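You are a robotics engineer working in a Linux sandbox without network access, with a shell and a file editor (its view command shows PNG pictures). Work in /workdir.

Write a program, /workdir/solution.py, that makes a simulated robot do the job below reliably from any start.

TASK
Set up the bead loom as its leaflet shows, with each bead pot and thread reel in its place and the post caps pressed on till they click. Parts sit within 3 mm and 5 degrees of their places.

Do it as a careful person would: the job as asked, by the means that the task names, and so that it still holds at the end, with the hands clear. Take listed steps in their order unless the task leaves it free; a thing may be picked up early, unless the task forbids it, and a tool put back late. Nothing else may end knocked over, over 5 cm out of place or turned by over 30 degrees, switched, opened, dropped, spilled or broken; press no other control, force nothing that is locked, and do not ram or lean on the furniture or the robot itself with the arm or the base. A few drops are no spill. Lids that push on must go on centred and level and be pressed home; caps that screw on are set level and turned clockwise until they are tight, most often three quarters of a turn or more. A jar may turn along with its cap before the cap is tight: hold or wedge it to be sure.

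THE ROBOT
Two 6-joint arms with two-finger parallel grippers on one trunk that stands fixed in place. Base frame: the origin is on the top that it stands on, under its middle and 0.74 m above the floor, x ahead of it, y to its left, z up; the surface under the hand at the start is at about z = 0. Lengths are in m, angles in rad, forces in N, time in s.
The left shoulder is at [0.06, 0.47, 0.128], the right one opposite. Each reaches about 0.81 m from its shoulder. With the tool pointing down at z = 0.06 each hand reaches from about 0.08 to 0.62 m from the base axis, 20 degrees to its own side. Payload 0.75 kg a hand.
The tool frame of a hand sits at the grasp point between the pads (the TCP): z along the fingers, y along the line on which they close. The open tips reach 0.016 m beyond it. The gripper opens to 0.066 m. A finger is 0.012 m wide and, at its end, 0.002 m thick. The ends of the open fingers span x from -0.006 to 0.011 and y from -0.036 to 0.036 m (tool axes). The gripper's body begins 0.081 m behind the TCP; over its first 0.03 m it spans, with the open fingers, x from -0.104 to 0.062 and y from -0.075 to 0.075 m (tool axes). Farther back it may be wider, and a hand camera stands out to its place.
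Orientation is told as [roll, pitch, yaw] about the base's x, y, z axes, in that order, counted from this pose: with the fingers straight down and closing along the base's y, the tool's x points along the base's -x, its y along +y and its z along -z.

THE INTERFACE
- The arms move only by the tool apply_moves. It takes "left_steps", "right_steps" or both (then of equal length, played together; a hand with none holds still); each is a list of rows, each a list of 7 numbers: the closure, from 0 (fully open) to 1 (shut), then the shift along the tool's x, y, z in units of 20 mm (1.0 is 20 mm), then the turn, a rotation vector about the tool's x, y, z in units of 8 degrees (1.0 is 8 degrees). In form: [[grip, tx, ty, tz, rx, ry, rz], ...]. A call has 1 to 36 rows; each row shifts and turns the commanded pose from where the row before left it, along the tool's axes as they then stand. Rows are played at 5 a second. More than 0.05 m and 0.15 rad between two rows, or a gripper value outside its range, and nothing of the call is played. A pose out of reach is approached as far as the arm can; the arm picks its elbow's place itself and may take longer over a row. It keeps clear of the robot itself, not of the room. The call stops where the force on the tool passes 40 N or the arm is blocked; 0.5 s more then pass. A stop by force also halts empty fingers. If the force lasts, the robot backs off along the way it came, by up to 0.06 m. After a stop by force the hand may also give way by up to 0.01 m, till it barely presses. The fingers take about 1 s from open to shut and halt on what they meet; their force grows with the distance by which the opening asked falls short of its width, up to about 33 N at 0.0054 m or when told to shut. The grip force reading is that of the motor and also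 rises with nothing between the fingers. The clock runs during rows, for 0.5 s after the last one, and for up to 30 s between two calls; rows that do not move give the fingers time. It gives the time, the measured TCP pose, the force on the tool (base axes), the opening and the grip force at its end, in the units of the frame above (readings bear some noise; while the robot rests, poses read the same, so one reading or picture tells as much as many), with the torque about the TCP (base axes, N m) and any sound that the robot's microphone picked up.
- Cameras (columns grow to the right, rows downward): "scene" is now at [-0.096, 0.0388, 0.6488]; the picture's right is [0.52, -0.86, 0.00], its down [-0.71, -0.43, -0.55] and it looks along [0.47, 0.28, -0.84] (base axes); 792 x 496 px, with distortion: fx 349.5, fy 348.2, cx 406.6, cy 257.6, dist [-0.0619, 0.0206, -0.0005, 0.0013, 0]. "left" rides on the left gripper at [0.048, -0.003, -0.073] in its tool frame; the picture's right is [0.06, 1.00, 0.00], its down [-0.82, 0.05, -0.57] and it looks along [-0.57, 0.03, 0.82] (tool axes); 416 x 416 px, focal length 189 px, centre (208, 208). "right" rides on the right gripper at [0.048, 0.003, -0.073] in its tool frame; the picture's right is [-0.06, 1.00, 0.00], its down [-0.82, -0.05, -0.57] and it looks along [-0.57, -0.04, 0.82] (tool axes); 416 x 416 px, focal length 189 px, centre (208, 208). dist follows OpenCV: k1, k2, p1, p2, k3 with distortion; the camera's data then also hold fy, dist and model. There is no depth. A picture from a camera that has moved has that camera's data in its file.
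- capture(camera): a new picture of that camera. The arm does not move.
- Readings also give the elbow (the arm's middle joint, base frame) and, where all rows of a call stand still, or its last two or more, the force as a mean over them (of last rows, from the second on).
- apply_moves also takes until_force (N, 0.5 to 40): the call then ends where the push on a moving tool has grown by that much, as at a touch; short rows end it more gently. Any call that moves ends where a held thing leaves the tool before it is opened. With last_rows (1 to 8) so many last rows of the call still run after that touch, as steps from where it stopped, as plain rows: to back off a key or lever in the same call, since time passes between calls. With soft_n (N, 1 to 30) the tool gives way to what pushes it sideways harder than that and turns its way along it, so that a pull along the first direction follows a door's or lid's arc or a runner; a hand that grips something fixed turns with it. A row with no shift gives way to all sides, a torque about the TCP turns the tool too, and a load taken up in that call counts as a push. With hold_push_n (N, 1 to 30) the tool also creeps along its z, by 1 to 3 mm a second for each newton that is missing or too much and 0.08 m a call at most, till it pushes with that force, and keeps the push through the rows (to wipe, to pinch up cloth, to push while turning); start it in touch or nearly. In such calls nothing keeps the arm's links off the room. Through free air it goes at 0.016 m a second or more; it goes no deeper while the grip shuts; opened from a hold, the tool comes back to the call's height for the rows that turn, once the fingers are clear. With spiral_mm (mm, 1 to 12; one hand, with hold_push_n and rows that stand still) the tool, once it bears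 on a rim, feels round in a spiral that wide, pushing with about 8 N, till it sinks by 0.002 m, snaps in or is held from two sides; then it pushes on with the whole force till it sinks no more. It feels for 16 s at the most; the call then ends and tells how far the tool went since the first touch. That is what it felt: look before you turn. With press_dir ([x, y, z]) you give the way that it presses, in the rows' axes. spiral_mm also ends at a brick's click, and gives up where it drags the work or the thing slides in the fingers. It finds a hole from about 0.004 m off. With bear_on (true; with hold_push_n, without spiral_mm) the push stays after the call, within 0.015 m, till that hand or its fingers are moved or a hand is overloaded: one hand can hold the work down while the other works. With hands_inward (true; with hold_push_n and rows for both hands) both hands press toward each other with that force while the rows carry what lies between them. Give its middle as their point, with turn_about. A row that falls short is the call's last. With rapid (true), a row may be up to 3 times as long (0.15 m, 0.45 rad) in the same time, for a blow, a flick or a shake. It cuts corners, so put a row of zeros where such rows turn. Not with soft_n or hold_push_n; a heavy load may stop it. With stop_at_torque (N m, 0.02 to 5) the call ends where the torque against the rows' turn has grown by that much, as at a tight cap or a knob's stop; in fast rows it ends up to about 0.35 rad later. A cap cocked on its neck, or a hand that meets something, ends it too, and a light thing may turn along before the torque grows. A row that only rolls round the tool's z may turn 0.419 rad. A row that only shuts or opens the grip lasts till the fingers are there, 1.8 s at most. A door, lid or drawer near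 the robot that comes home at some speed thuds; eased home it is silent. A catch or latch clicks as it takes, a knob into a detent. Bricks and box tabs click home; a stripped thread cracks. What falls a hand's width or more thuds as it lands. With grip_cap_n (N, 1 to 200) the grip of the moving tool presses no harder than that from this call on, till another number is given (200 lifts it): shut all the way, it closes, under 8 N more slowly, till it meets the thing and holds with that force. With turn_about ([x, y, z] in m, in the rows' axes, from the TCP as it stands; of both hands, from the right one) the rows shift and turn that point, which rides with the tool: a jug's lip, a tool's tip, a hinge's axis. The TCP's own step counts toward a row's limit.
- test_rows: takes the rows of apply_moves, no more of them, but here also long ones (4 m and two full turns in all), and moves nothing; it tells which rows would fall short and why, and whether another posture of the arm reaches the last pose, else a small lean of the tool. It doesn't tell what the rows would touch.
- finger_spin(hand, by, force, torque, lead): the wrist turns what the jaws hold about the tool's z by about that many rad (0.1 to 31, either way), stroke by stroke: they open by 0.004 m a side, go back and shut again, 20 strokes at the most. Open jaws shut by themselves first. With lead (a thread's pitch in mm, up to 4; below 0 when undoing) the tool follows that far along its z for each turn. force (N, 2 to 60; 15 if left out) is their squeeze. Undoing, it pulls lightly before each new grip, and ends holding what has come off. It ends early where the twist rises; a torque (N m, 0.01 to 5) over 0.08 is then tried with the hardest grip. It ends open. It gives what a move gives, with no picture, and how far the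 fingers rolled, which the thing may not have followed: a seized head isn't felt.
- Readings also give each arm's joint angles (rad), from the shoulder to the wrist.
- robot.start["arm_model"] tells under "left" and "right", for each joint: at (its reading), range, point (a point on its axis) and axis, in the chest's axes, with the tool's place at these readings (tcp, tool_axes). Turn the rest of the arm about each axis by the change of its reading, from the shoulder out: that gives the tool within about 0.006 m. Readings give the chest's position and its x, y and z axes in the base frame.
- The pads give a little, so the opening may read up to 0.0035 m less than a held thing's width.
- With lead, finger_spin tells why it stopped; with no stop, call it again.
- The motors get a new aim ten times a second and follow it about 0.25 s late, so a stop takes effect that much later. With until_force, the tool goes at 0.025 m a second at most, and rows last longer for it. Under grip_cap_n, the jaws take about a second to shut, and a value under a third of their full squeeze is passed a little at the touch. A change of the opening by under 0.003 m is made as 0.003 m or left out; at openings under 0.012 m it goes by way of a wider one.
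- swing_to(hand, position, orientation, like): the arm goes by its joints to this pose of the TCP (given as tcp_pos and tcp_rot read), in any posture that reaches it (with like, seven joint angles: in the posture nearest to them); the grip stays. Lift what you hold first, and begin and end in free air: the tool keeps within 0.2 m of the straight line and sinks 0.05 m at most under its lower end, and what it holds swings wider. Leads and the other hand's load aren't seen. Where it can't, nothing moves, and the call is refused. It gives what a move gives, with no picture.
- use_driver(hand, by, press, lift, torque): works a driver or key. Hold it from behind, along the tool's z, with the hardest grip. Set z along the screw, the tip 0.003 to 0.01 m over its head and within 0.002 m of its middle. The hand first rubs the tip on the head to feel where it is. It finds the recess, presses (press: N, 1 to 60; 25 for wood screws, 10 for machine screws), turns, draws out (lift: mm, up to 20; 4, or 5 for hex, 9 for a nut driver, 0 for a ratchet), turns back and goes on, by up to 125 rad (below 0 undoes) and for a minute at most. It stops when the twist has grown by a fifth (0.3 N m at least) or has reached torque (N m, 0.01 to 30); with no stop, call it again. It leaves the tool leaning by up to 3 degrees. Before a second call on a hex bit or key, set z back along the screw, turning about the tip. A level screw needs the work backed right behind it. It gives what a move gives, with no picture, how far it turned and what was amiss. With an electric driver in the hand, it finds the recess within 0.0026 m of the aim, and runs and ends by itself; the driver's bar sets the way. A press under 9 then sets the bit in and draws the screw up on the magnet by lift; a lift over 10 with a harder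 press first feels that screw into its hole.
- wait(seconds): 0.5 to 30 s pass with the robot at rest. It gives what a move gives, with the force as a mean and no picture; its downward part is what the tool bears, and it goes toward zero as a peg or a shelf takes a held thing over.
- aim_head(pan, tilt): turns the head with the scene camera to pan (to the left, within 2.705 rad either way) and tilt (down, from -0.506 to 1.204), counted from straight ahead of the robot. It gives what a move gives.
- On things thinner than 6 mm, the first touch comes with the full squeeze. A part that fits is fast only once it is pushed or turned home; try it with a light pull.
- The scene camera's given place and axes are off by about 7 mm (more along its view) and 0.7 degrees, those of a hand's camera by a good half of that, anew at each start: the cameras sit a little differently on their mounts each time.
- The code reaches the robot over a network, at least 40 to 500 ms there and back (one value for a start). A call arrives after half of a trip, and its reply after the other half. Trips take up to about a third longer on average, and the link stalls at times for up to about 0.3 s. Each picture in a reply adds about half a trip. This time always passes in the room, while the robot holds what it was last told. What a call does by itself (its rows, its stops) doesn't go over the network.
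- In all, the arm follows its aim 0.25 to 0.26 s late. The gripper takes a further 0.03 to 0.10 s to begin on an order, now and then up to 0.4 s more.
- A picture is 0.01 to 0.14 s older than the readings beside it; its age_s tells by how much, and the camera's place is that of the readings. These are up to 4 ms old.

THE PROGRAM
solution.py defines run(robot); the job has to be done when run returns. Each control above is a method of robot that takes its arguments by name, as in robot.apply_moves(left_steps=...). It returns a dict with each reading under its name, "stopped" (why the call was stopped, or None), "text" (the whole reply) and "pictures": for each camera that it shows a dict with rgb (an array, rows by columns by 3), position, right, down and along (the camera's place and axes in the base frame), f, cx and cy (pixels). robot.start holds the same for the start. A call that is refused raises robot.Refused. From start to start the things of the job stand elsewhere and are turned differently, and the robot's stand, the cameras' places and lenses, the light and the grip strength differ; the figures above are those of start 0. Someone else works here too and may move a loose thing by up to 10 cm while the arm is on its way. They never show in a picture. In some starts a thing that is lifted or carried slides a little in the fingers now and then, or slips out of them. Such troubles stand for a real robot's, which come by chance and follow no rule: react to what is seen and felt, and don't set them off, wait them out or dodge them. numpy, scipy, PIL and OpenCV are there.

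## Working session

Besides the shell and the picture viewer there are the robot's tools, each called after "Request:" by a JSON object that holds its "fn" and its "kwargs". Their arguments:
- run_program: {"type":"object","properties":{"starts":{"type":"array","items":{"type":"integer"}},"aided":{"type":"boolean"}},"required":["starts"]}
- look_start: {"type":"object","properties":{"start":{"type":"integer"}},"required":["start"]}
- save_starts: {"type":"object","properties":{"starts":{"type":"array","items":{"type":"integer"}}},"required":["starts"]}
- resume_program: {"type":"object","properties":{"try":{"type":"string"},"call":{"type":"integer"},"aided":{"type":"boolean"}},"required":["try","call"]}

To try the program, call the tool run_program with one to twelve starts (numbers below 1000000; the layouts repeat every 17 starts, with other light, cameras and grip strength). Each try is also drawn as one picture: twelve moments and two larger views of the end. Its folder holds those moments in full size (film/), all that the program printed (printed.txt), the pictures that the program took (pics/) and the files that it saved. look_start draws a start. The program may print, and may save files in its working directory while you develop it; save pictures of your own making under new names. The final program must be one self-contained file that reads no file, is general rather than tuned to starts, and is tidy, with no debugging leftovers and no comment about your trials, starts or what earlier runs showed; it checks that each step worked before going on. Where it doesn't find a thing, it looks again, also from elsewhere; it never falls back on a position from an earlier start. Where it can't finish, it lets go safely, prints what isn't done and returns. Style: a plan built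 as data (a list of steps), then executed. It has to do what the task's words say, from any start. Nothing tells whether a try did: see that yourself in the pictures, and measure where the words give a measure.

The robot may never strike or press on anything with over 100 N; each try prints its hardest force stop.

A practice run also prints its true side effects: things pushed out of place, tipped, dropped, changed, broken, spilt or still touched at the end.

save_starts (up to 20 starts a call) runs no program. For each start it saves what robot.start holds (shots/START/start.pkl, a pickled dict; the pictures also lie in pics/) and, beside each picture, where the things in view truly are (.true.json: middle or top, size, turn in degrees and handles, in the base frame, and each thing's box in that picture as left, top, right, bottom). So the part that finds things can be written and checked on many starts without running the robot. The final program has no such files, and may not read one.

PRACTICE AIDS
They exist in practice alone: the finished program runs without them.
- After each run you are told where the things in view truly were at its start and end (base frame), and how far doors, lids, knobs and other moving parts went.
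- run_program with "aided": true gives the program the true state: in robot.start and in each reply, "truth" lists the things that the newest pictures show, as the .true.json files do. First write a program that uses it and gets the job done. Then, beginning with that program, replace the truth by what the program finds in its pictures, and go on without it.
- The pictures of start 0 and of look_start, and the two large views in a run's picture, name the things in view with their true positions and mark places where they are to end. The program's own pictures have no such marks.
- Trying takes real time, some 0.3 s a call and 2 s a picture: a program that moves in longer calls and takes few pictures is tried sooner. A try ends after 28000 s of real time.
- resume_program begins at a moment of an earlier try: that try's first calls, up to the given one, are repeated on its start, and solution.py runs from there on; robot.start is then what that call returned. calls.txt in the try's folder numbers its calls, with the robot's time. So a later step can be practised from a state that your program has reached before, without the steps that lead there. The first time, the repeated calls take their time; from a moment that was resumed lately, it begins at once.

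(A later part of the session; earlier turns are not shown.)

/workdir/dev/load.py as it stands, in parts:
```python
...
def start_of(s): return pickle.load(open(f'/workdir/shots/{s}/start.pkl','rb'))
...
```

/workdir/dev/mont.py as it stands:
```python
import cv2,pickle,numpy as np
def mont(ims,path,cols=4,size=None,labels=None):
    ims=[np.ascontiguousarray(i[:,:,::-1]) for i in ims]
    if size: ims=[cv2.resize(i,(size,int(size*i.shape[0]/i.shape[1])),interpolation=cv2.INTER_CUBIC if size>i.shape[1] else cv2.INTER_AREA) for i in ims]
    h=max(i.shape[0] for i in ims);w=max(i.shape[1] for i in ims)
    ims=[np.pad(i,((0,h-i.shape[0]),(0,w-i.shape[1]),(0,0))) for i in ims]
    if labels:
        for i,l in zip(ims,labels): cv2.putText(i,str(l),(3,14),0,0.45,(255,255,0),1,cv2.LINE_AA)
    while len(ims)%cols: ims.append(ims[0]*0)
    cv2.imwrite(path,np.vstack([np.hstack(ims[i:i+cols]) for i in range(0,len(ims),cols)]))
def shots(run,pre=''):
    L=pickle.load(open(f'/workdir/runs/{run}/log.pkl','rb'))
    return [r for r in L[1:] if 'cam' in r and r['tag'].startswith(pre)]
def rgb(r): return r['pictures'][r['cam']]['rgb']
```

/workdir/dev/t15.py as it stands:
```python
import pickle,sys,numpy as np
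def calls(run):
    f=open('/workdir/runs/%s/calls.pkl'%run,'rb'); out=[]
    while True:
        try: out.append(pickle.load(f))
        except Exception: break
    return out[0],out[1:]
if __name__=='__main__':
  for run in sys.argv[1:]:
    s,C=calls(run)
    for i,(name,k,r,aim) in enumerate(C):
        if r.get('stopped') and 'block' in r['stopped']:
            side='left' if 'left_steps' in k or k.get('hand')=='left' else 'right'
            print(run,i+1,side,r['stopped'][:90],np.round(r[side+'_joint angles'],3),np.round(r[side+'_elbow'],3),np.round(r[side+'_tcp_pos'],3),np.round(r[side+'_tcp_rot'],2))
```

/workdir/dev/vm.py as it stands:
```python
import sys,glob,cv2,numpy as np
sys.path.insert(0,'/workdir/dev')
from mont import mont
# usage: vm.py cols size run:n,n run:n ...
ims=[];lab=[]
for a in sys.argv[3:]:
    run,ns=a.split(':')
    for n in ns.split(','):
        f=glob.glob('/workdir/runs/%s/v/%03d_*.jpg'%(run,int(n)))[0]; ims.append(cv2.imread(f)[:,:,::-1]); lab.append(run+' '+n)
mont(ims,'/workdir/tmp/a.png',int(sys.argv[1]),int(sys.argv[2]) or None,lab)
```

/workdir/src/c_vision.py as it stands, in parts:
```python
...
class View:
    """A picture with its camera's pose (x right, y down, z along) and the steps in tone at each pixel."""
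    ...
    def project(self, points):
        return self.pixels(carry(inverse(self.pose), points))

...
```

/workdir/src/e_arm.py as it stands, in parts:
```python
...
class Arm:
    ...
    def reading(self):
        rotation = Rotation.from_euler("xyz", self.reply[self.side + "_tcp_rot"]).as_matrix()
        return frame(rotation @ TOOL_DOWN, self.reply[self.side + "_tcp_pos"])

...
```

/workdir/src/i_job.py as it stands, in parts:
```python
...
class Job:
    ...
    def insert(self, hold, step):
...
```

View /workdir/runs/012_start2/film.png

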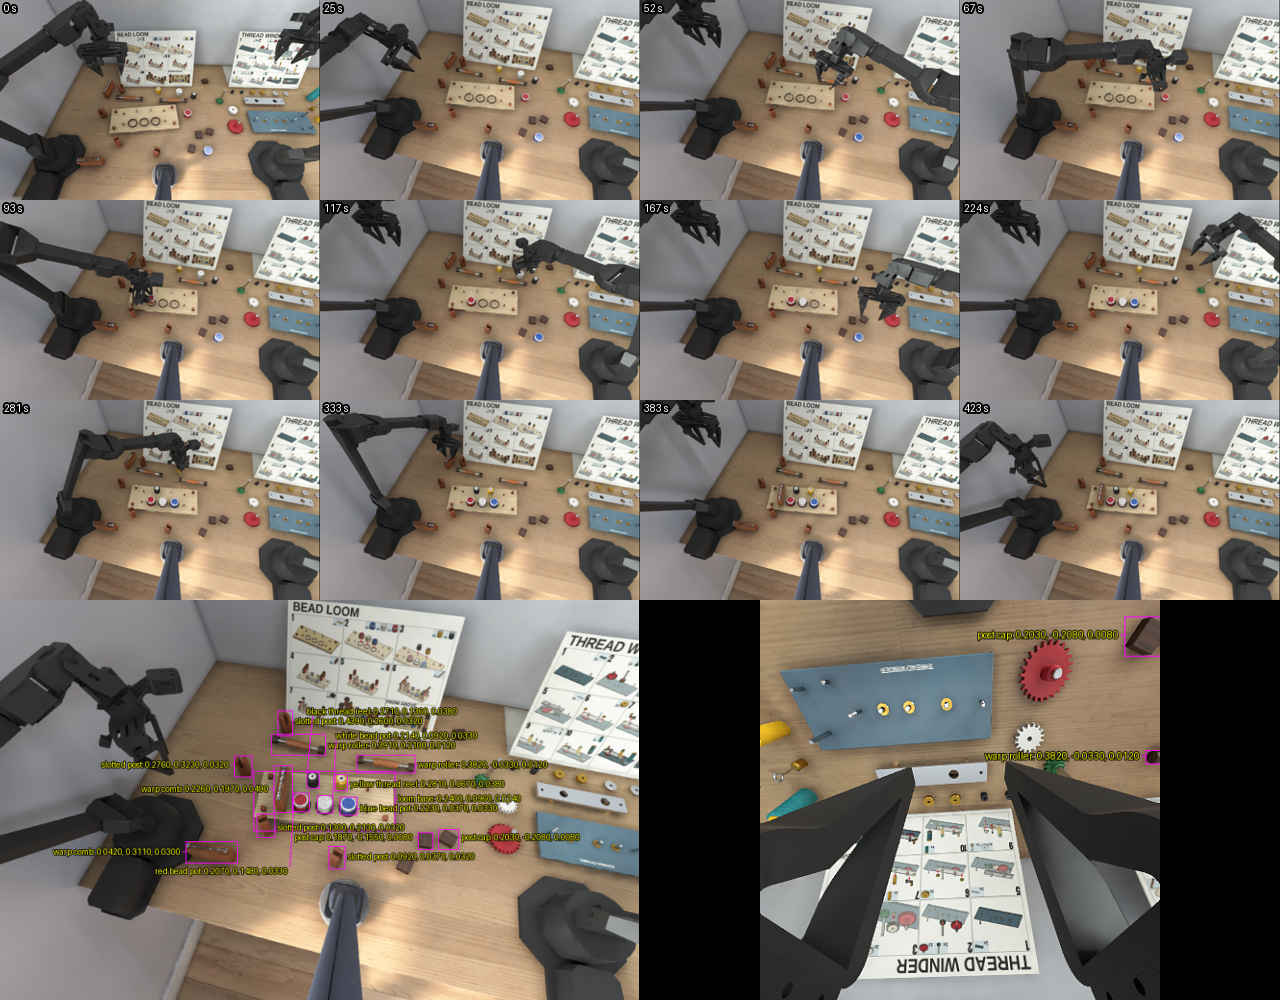

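```bash
cd /workdir; cat dev/load.py | head -60; cat > dev/t16.py <<'E'
exec(open('/workdir/dev/load.py').read())
from mont import mont
P=pickle.load(open('/workdir/tmp/scene_poses.pkl','rb'))
ims=[]
for s in range(17):
    st=start_of(s); v=View(st['pictures']['scene'],P[s])
    g=np.mgrid[0.85:-0.2:-0.003,0.8:-0.0:-0.003]; pts=np.dstack([g[0],g[1],0*g[0]])
    px=v.project(pts).astype(np.float32); im=cv2.remap(v.rgb,px,None,cv2.INTER_LINEAR)
    for y in (0.55,0.6,0.65,0.7):
        c=int(round((0.8-y)/0.003)); im[::4,c]=(0,255,0) if y==0.6 else (255,0,0)
    for x in (0.6,0.65,0.7,0.75,0,-0.1):
        c=int(round((0.85-x)/0.003)); im[c,::4]=(0,255,0) if x in(0.7,0) else (255,0,0)
    ims.append(im)
mont(ims,'/workdir/tmp/a.png',6,None,[str(i) for i in range(17)])
E
python3 dev/t16.py
```

```text
import glob, sys, pickle, time
sys.path.insert(0,'/workdir/dev')
from mont import *
for _f in sorted(glob.glob('/workdir/src/[a-z]_*.py')):
    exec(compile(open(_f).read(),_f,'exec'))
np.set_printoptions(precision=2,suppress=True,linewidth=200)
def draw(view,bodies,others=(),zoom=2,crop=None,match=2):
    im=cv2.resize(view.rgb,None,fx=zoom,fy=zoom,interpolation=cv2.INTER_CUBIC)
    o=Outline(view,bodies,others,3.0/zoom*1.5)
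    if len(o.points):
        px=o.pixels(view.pose,[b.pose for b in bodies]); off,q=o.match(px,match)
        for p,f,k in zip(px,off,q):
            cv2.circle(im,tuple(np.rint(((p+0.5)*zoom-0.5)*4).astype(int).tolist()),3,(0,255,0) if k>0.3 and abs(f)<1 else (255,0,255),-1,cv2.LINE_AA,2)
    if crop is not None:
        x0,y0,x1,y1=[int(max(0,c*zoom)) for c in crop]; im=im[y0:y1,x0:x1]
    return im
def truth_pose(t): return upright(*t['centre'][:2],t['foot_top_z'][0],np.radians(t['yaw']))
def truth_kind(n):
    for k in('cap','post','comb','roller'):
        if k in n: return KINDS[k]
    return KINDS.get(n.split()[0]+' '+n.split()[-1])
def truth_body(t):
    k=truth_kind(t['name'])
    return Body(k,upright(*t['centre'],np.radians(t['yaw']))) if k else Body(LOOM,LOOM.standing(*t['centre'][:2],np.radians(t['yaw'])))
def start_of(s): return pickle.load(open(f'/workdir/shots/{s}/start.pkl','rb'))
def truth_of(s):
    import json
    d=json.load(open(glob.glob(f'/workdir/shots/{s}/pics/*scene*.true.json')[0]))
    return d if isinstance(d,list) else [v for v in d.values() if isinstance(v,list)][0]
exec(open('/workdir/dev/hooks.py').read())
ALLK=dict(KINDS,loom=LOOM,leaflet=LEAFLET)
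def load_view(run,n):
    d=pickle.load(open(glob.glob('/workdir/runs/%s/v/%03d_*.pkl'%(run,n))[0],'rb')); T=d['told']
    v=View(dict(rgb=cv2.imdecode(d['png'],1),f=d['focal'][0],fy=d['focal'][1],cx=d['centre'][0]+.5,cy=d['centre'][1]+.5,dist=d['dist'],right=T[:3,0],down=T[:3,1],along=T[:3,2],position=T[:3,3]),d['pose'])
    v.hidden=cv2.imdecode(d['hidden'],0)
    return v,[Body(ALLK[k],p) for k,p in d['bodies']],[Body(ALLK[k],p) for k,p in d['others']],d
def views_of(run,tag): return [int(os.path.basename(f)[:3]) for f in sorted(glob.glob('/workdir/runs/%s/v/*_%s.pkl'%(run,tag)))]
```

View /workdir/tmp/a.png

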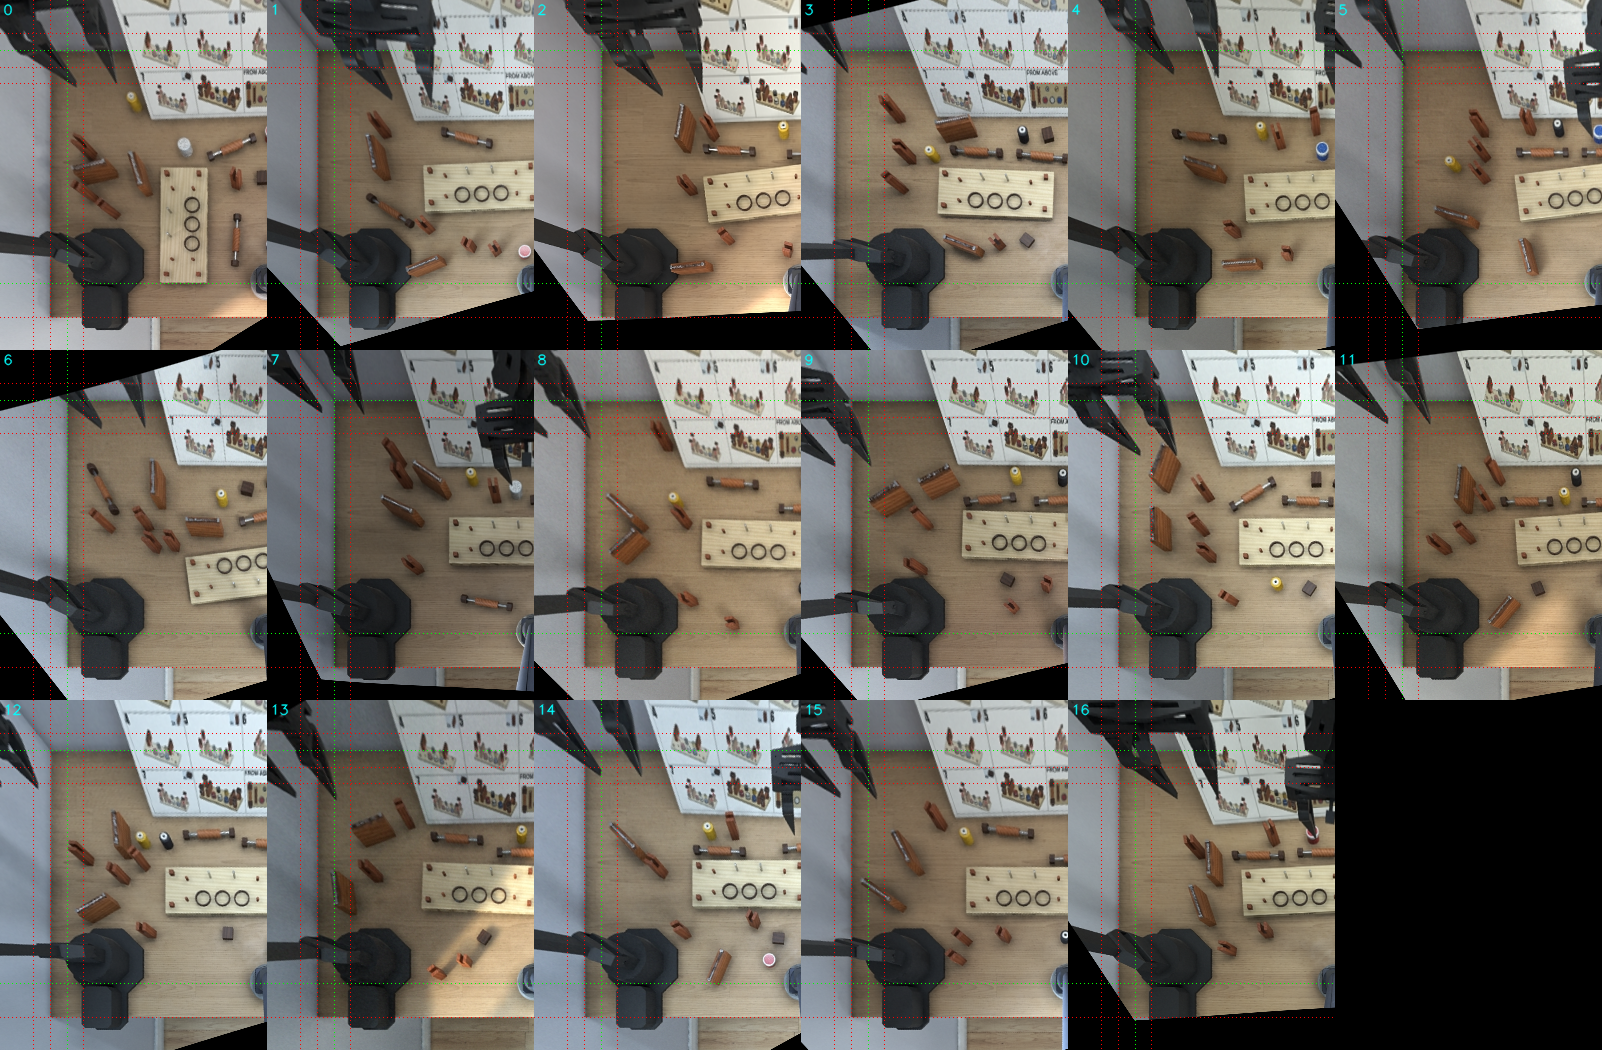

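```bash
cd /workdir
python3 - <<'E'
import sys; sys.path.insert(0,'dev')
from t15 import *
s,C=calls('012_start13')
for i in (429,430,431,432):
    n,k,r,a=C[i]; print(i+1,n,{x:y for x,y in k.items() if 'steps' not in x}); print(r['text'][:900].replace('\n',' | ')); print()
keys=set()
for n,k,r,a in C: keys|=set(r)
print(keys)
for i,(n,k,r,a) in enumerate(C):
    t=r.get('text','')
    if any(w in t for w in('click','thud','sound','heard')): print(i+1,[l for l in t.split('\n') if any(w in l for w in('click','thud','sound','heard'))])
for i in (426,437,442,486):
    for j in range(i,i+3):
        if C[j][0]=='capture': print(j+1,[(t['name'],t['centre'],t['yaw'],t.get('foot_top_z')) for t in C[j][2]['truth'] if 'cap' in t['name'] or 'roller' in t['name']]); break
E
python3 dev/vm.py 3 530 012_start13:102,103,112,115,120,95
```

```text
430 apply_moves {}
clock: 698.6 | left_tcp_pos: [0.2309, 0.302, 0.1013] | left_tcp_rot: [-0.056, -0.405, 0.005] | left_contact_force: [-3.5, 4.9, 16.7] | left_torque: [0.46, 0.05, 0.11] | left_width: 0.0331 | left_grip_force: 26.9 | left_joint angles: [1.04, -0.475, 0.0, 2.522, -0.417, 0.878, 1.267] | left_elbow: [0.0171, 0.5431, 0.4219] | right_tcp_pos: [0.2668, -0.4661, 0.2723] | right_tcp_rot: [0.021, -0.012, -0.028] | right_contact_force: [2.9, -0.2, 0.8] | right_torque: [0.03, -0.03, -0.01] | right_width: 0.0655 | right_grip_force: 0.1 | right_joint angles: [-0.002, -0.499, 0.0, 1.895, 0.021, 1.733, 0.03] | right_elbow: [-0.031, -0.4699, 0.42] | left joints allow a turn about the tool's z of: [4.189, -1.745] | chest position: [-0.0002, 0.0, 0.128] | chest axes: [[1.0, 0.0, 0.0001], [0.0, 1.0, 0.0001], [-0.0001, -0.0001, 1.0]] | head pan, tilt: [0.25, 1.1]

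431 apply_moves {'hold_push_n': 8, 'press_dir': [0.40607846948589893, 0.003771891944896119, 0.913830427076679], 'spiral_mm': 3}
clock: 715.4 | left_tcp_pos: [0.2322, 0.3022, 0.0965] | left_tcp_rot: [-0.068, -0.403, -0.028] | left_contact_force: [-2.9, 5.8, 9.6] | left_mean force: [-0.81, 1.01, 11.76] | left_torque: [-0.19, -0.02, -0.1] | left_width: 0.0331 | left_grip_force: 27.1 | left_joint angles: [1.014, -0.478, 0.0, 2.543, -0.401, 0.831, 1.208] | left_elbow: [0.0149, 0.5421, 0.4221] | right_tcp_pos: [0.2662, -0.4663, 0.2728] | right_tcp_rot: [0.021, -0.014, -0.028] | right_contact_force: [1.5, -0.1, 0.1] | right_mean force: [1.65, 0.05, 0.3] | right_torque: [0.0, -0.05, -0.03] | right_width: 0.0655 | right_grip_force: 0.0 | right_joint angles: [-0.002, -0.501, 0.0, 1.895, 0.021, 1.733, 0.028] | right_elbow: [-0.032, -0.4702, 0.42] | left joints allow a turn about the tool's z of: [4.189, -1.745] | the left tool went since the first touch: [0.001, 0.0003, -0.0052] | chest position: [-0.0002, 0.0, 0.128] | chest axes: [[1.0, 0.0, 0.0001], [0.0, 1.0, 0.0

432 apply_moves {'hold_push_n': 25, 'press_dir': [0.40154485901634274, 0.01412592894770415, 0.9157304102894638]}
clock: 717.9 | left_tcp_pos: [0.2334, 0.3006, 0.0687] | left_tcp_rot: [-0.061, -0.41, -0.04] | left_contact_force: [-1.9, 3.3, 14.9] | left_mean force: [-2.03, 4.13, 16.65] | left_torque: [0.19, 0.02, 0.17] | left_width: 0.0292 | left_grip_force: 26.5 | left_joint angles: [1.019, -0.401, 0.0, 2.599, -0.469, 0.71, 1.288] | left_elbow: [0.0269, 0.523, 0.427] | right_tcp_pos: [0.2661, -0.4664, 0.2729] | right_tcp_rot: [0.021, -0.014, -0.028] | right_contact_force: [0.8, -0.1, 0.6] | right_mean force: [1.28, 0.22, 0.18] | right_torque: [0.01, -0.01, -0.01] | right_width: 0.0655 | right_grip_force: 0.0 | right_joint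 angles: [-0.002, -0.501, 0.0, 1.895, 0.021, 1.733, 0.028] | right_elbow: [-0.032, -0.4702, 0.42] | left joints allow a turn about the tool's z of: [4.363, -1.745] | chest position: [-0.0002, 0.0, 0.128] | chest axes: [[1.0, 0.0, 0.0001], [0.0, 1.0, 0.0001], [-0.0001, -0.0001, 1.0]] | head pan, tilt: [0.25, 1.1]

433 apply_moves {'until_force': 6}
clock: 719.1 | left_tcp_pos: [0.2349, 0.3014, 0.0675] | left_tcp_rot: [-0.063, -0.414, -0.037] | left_contact_force: [0.6, 1.0, 1.9] | left_torque: [-0.22, -0.17, -0.06] | left_width: 0.0286 | left_grip_force: 27.0 | left_joint angles: [1.014, -0.396, 0.0, 2.602, -0.478, 0.702, 1.299] | left_elbow: [0.0279, 0.522, 0.4281] | right_tcp_pos: [0.2661, -0.4664, 0.2729] | right_tcp_rot: [0.021, -0.014, -0.028] | right_contact_force: [-1.2, 0.9, -2.3] | right_torque: [-0.04, -0.18, -0.05] | right_width: 0.0655 | right_grip_force: 0.0 | right_joint angles: [-0.002, -0.503, 0.0, 1.895, 0.019, 1.733, 0.028] | right_elbow: [-0.032, -0.4702, 0.42] | left joints allow a turn about the tool's z of: [4.363, -1.745] | chest position: [-0.0002, 0.0, 0.128] | chest axes: [[1.0, 0.0, 0.0001], [0.0, 1.0, 0.0001], [-0.0001, -0.0001, 1.0]] | head pan, tilt: [0.25, 1.1] | heard: snap | stopped in row 3 (left hand): the force on the tool changed by as mu

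{'left_grip_force', 'stopped in row 8 (left hand)', 'left_mean force', 'stopped in row 4 (left hand)', 'clock', 'right_joint angles', 'left_torque', "right joints allow a turn about the tool's z of", 'taken', 'left_joint angles', 'right_width', 'chest axes', 'the left upper arm leant on something, up to 32 N', 'right_tcp_rot', 'left_width', 'head pan, tilt', 'stopped in row 3 (left hand)', 'stopped', 'stopped in row 4 (right hand)', "left joints allow a turn about the tool's z of", 'left_contact_force', 'the right tool went since the first touch', 'hardest press of base, trunk or arm so far', 'stopped in row 6 (left hand)', 'right_grip_force', 'right_tcp_pos', 'stopped in row 6 (right hand)', 'the left upper arm leant on something, up to 21 N', 'chest position', 'truth', 'heard', 'left_tcp_rot', 'left_tcp_pos', 'stops so far', 'the left tool went since the first touch', 'left_elbow', 'right_contact_force', 'right_torque', 'stopped in row 7 (right hand)', 'right_elbow', 'text', 'right_mean force', 'the left upper arm leant on something, up to 45 N', 'stopped in row 5 (left hand)'}
433 ['heard: snap']
427 [('warp roller', [0.284, 0.306, 0.061], 88.0, [0.045, 0.077]), ('warp roller', [0.275, 0.016, 0.061], 88.0, [0.045, 0.077]), ('post cap', [0.235, 0.308, 0.102], 88.0, [0.093, 0.11]), ('post cap', [0.416, -0.154, 0.008], -51.0, [0.0, 0.016])]
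439 [('warp roller', [0.284, 0.306, 0.061], 88.0, [0.045, 0.077]), ('warp roller', [0.275, 0.016, 0.061], 88.0, [0.045, 0.077]), ('post cap', [0.237, 0.307, 0.083], 86.0, [0.075, 0.091]), ('post cap', [0.416, -0.154, 0.008], -51.0, [0.0, 0.016])]
444 [('warp roller', [0.284, 0.306, 0.061], 88.0, [0.045, 0.077]), ('warp roller', [0.275, 0.016, 0.061], 88.0, [0.045, 0.077]), ('post cap', [0.237, 0.307, 0.083], 86.0, [0.075, 0.091]), ('post cap', [0.416, -0.154, 0.008], -51.0, [0.0, 0.016])]
488 [('warp roller', [0.331, 0.469, 0.24], 81.0, [0.207, 0.273]), ('warp roller', [0.275, 0.016, 0.061], 88.0, [0.045, 0.077]), ('post cap', [0.416, -0.154, 0.008], -51.0, [0.0, 0.016]), ('post cap', [0.273, 0.468, 0.264], -90.0, [0.252, 0.277])]
```

View /workdir/tmp/a.png

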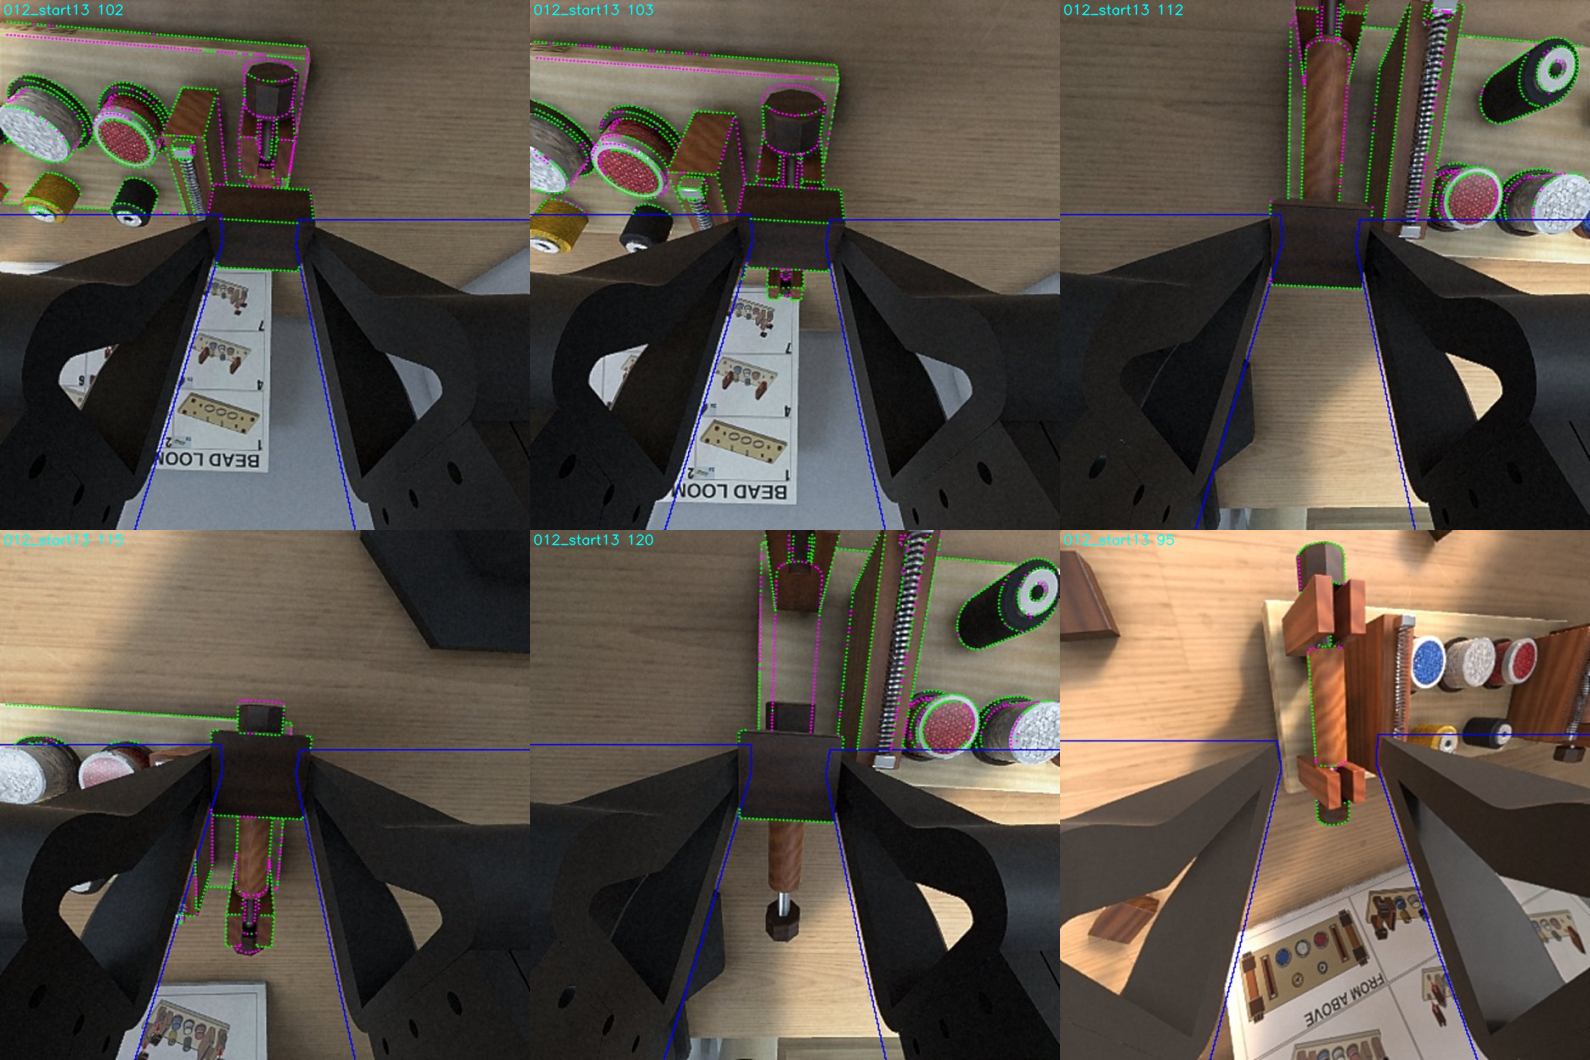

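```bash
cd /workdir; python3 - <<'E'
import sys,glob,os; sys.path.insert(0,'dev')
from t15 import *
s,C=calls('012_start13')
for i in range(427,436):
    n,k,r,a=C[i]; print(i+1,n,np.round(r['left_tcp_pos'],4),r['left_width'],[(t['centre'],t['yaw'],t.get('foot_top_z')) for t in r.get('truth',[]) if 'cap' in t['name']][:1],r.get('heard'))
print([ (k,v) for k,v in C[-1][2].items() if k in('taken','stops so far','hardest press of base, trunk or arm so far')])
for i,(n,k,r,a) in enumerate(C):
    if 'taken' in r and i<30: print(i+1,n,r['taken'])
best=[]
for d in glob.glob('runs/01*'):
    run=os.path.basename(d); s,C=calls(run); wall=0.6 if int(run.split('start')[1]) in (2,5,6,11,16) else 0.65
    for i,(n,k,r,a) in enumerate(C):
        if 'left_joint angles' in r:
            q=r['left_joint angles']; y=0.47-0.3*np.sin(q[1])*np.sin(q[0])
            best.append((round(y+0.055*np.cos(q[0])+0.02*abs(np.sin(q[0]))-wall,3),run,i+1,q[:2],[x[-10:] for x in r if 'leant' in x]))
seen=set()
for b in sorted(best,reverse=True)[:60]:
    if (b[1],b[0]) not in seen: print(b)
    seen.add((b[1],b[0]))
    if len(seen)>22: break
E
```

```text
428 apply_moves [0.2306 0.3031 0.1091] 0.0331 [([0.236, 0.308, 0.098], 89.0, [0.09, 0.107])] None
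429 apply_moves [0.23   0.3028 0.1057] 0.0331 [([0.235, 0.308, 0.095], 89.0, [0.087, 0.104])] None
430 apply_moves [0.2309 0.302  0.1013] 0.0331 [([0.236, 0.307, 0.091], 88.0, [0.083, 0.099])] None
431 apply_moves [0.2322 0.3022 0.0965] 0.0331 [([0.237, 0.307, 0.087], 86.0, [0.076, 0.098])] None
432 apply_moves [0.2334 0.3006 0.0687] 0.0292 [([0.238, 0.305, 0.085], 85.0, [0.075, 0.094])] None
433 apply_moves [0.2349 0.3014 0.0675] 0.0286 [([0.239, 0.306, 0.084], 86.0, [0.074, 0.093])] snap
434 apply_moves [0.2342 0.3013 0.0677] 0.0414 [([0.237, 0.307, 0.083], 86.0, [0.075, 0.091])] None
435 apply_moves [0.2064 0.3005 0.1353] 0.0418 [([0.237, 0.307, 0.083], 86.0, [0.075, 0.091])] None
436 apply_moves [0.2061 0.3007 0.1374] 0.0418 [([0.237, 0.307, 0.083], 86.0, [0.075, 0.091])] None
[('hardest press of base, trunk or arm so far', '38 N'), ('stops so far', '4, the hardest at 43 N')]
6 capture 
8 capture 
10 capture 
12 capture 
15 capture 
17 capture 
19 capture 
22 capture 
24 capture 
27 capture 
(np.float64(0.015), '012_start13', 437, [1.162, -0.597], ['up to 32 N'])
(np.float64(0.013), '012_start15', 9, [0.869, -0.668], ['up to 39 N'])
(np.float64(0.009), '012_start2', 171, [0.784, -0.419], ['up to 31 N'])
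(np.float64(0.008), '012_start12', 9, [0.972, -0.604], ['up to 70 N'])
(np.float64(0.007), '012_start9', 9, [0.874, -0.632], ['up to 71 N'])
(np.float64(0.006), '012_start13', 306, [1.283, -0.552], [])
(np.float64(-0.0), '012_start13', 422, [1.052, -0.546], [])
(np.float64(-0.002), '012_start13', 424, [1.042, -0.539], [])
(np.float64(-0.003), '012_start13', 470, [0.997, -0.545], [])
(np.float64(-0.005), '012_start2', 194, [0.297, -0.853], ['up to 34 N'])
(np.float64(-0.006), '012_start2', 191, [0.298, -0.846], [' up to 6 N'])
(np.float64(-0.008), '012_start13', 492, [0.983, -0.524], [])
(np.float64(-0.009), '012_start2', 44, [1.007, -0.298], [])
(np.float64(-0.009), '012_start13', 462, [0.995, -0.518], [])
(np.float64(-0.011), '012_start13', 494, [0.984, -0.51], [])
(np.float64(-0.012), '012_start13', 426, [1.033, -0.496], [])
(np.float64(-0.013), '012_start13', 463, [0.998, -0.497], [])
(np.float64(-0.014), '012_start13', 491, [0.881, -0.522], [])
(np.float64(-0.015), '012_start13', 429, [1.038, -0.483], [])
(np.float64(-0.016), '012_start13', 495, [0.99, -0.485], [])
(np.float64(-0.016), '011_start12', 11, [0.506, -0.819], [])
(np.float64(-0.017), '012_start13', 468, [0.997, -0.478], [])
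(np.float64(-0.018), '012_start13', 467, [0.998, -0.476], [])
```

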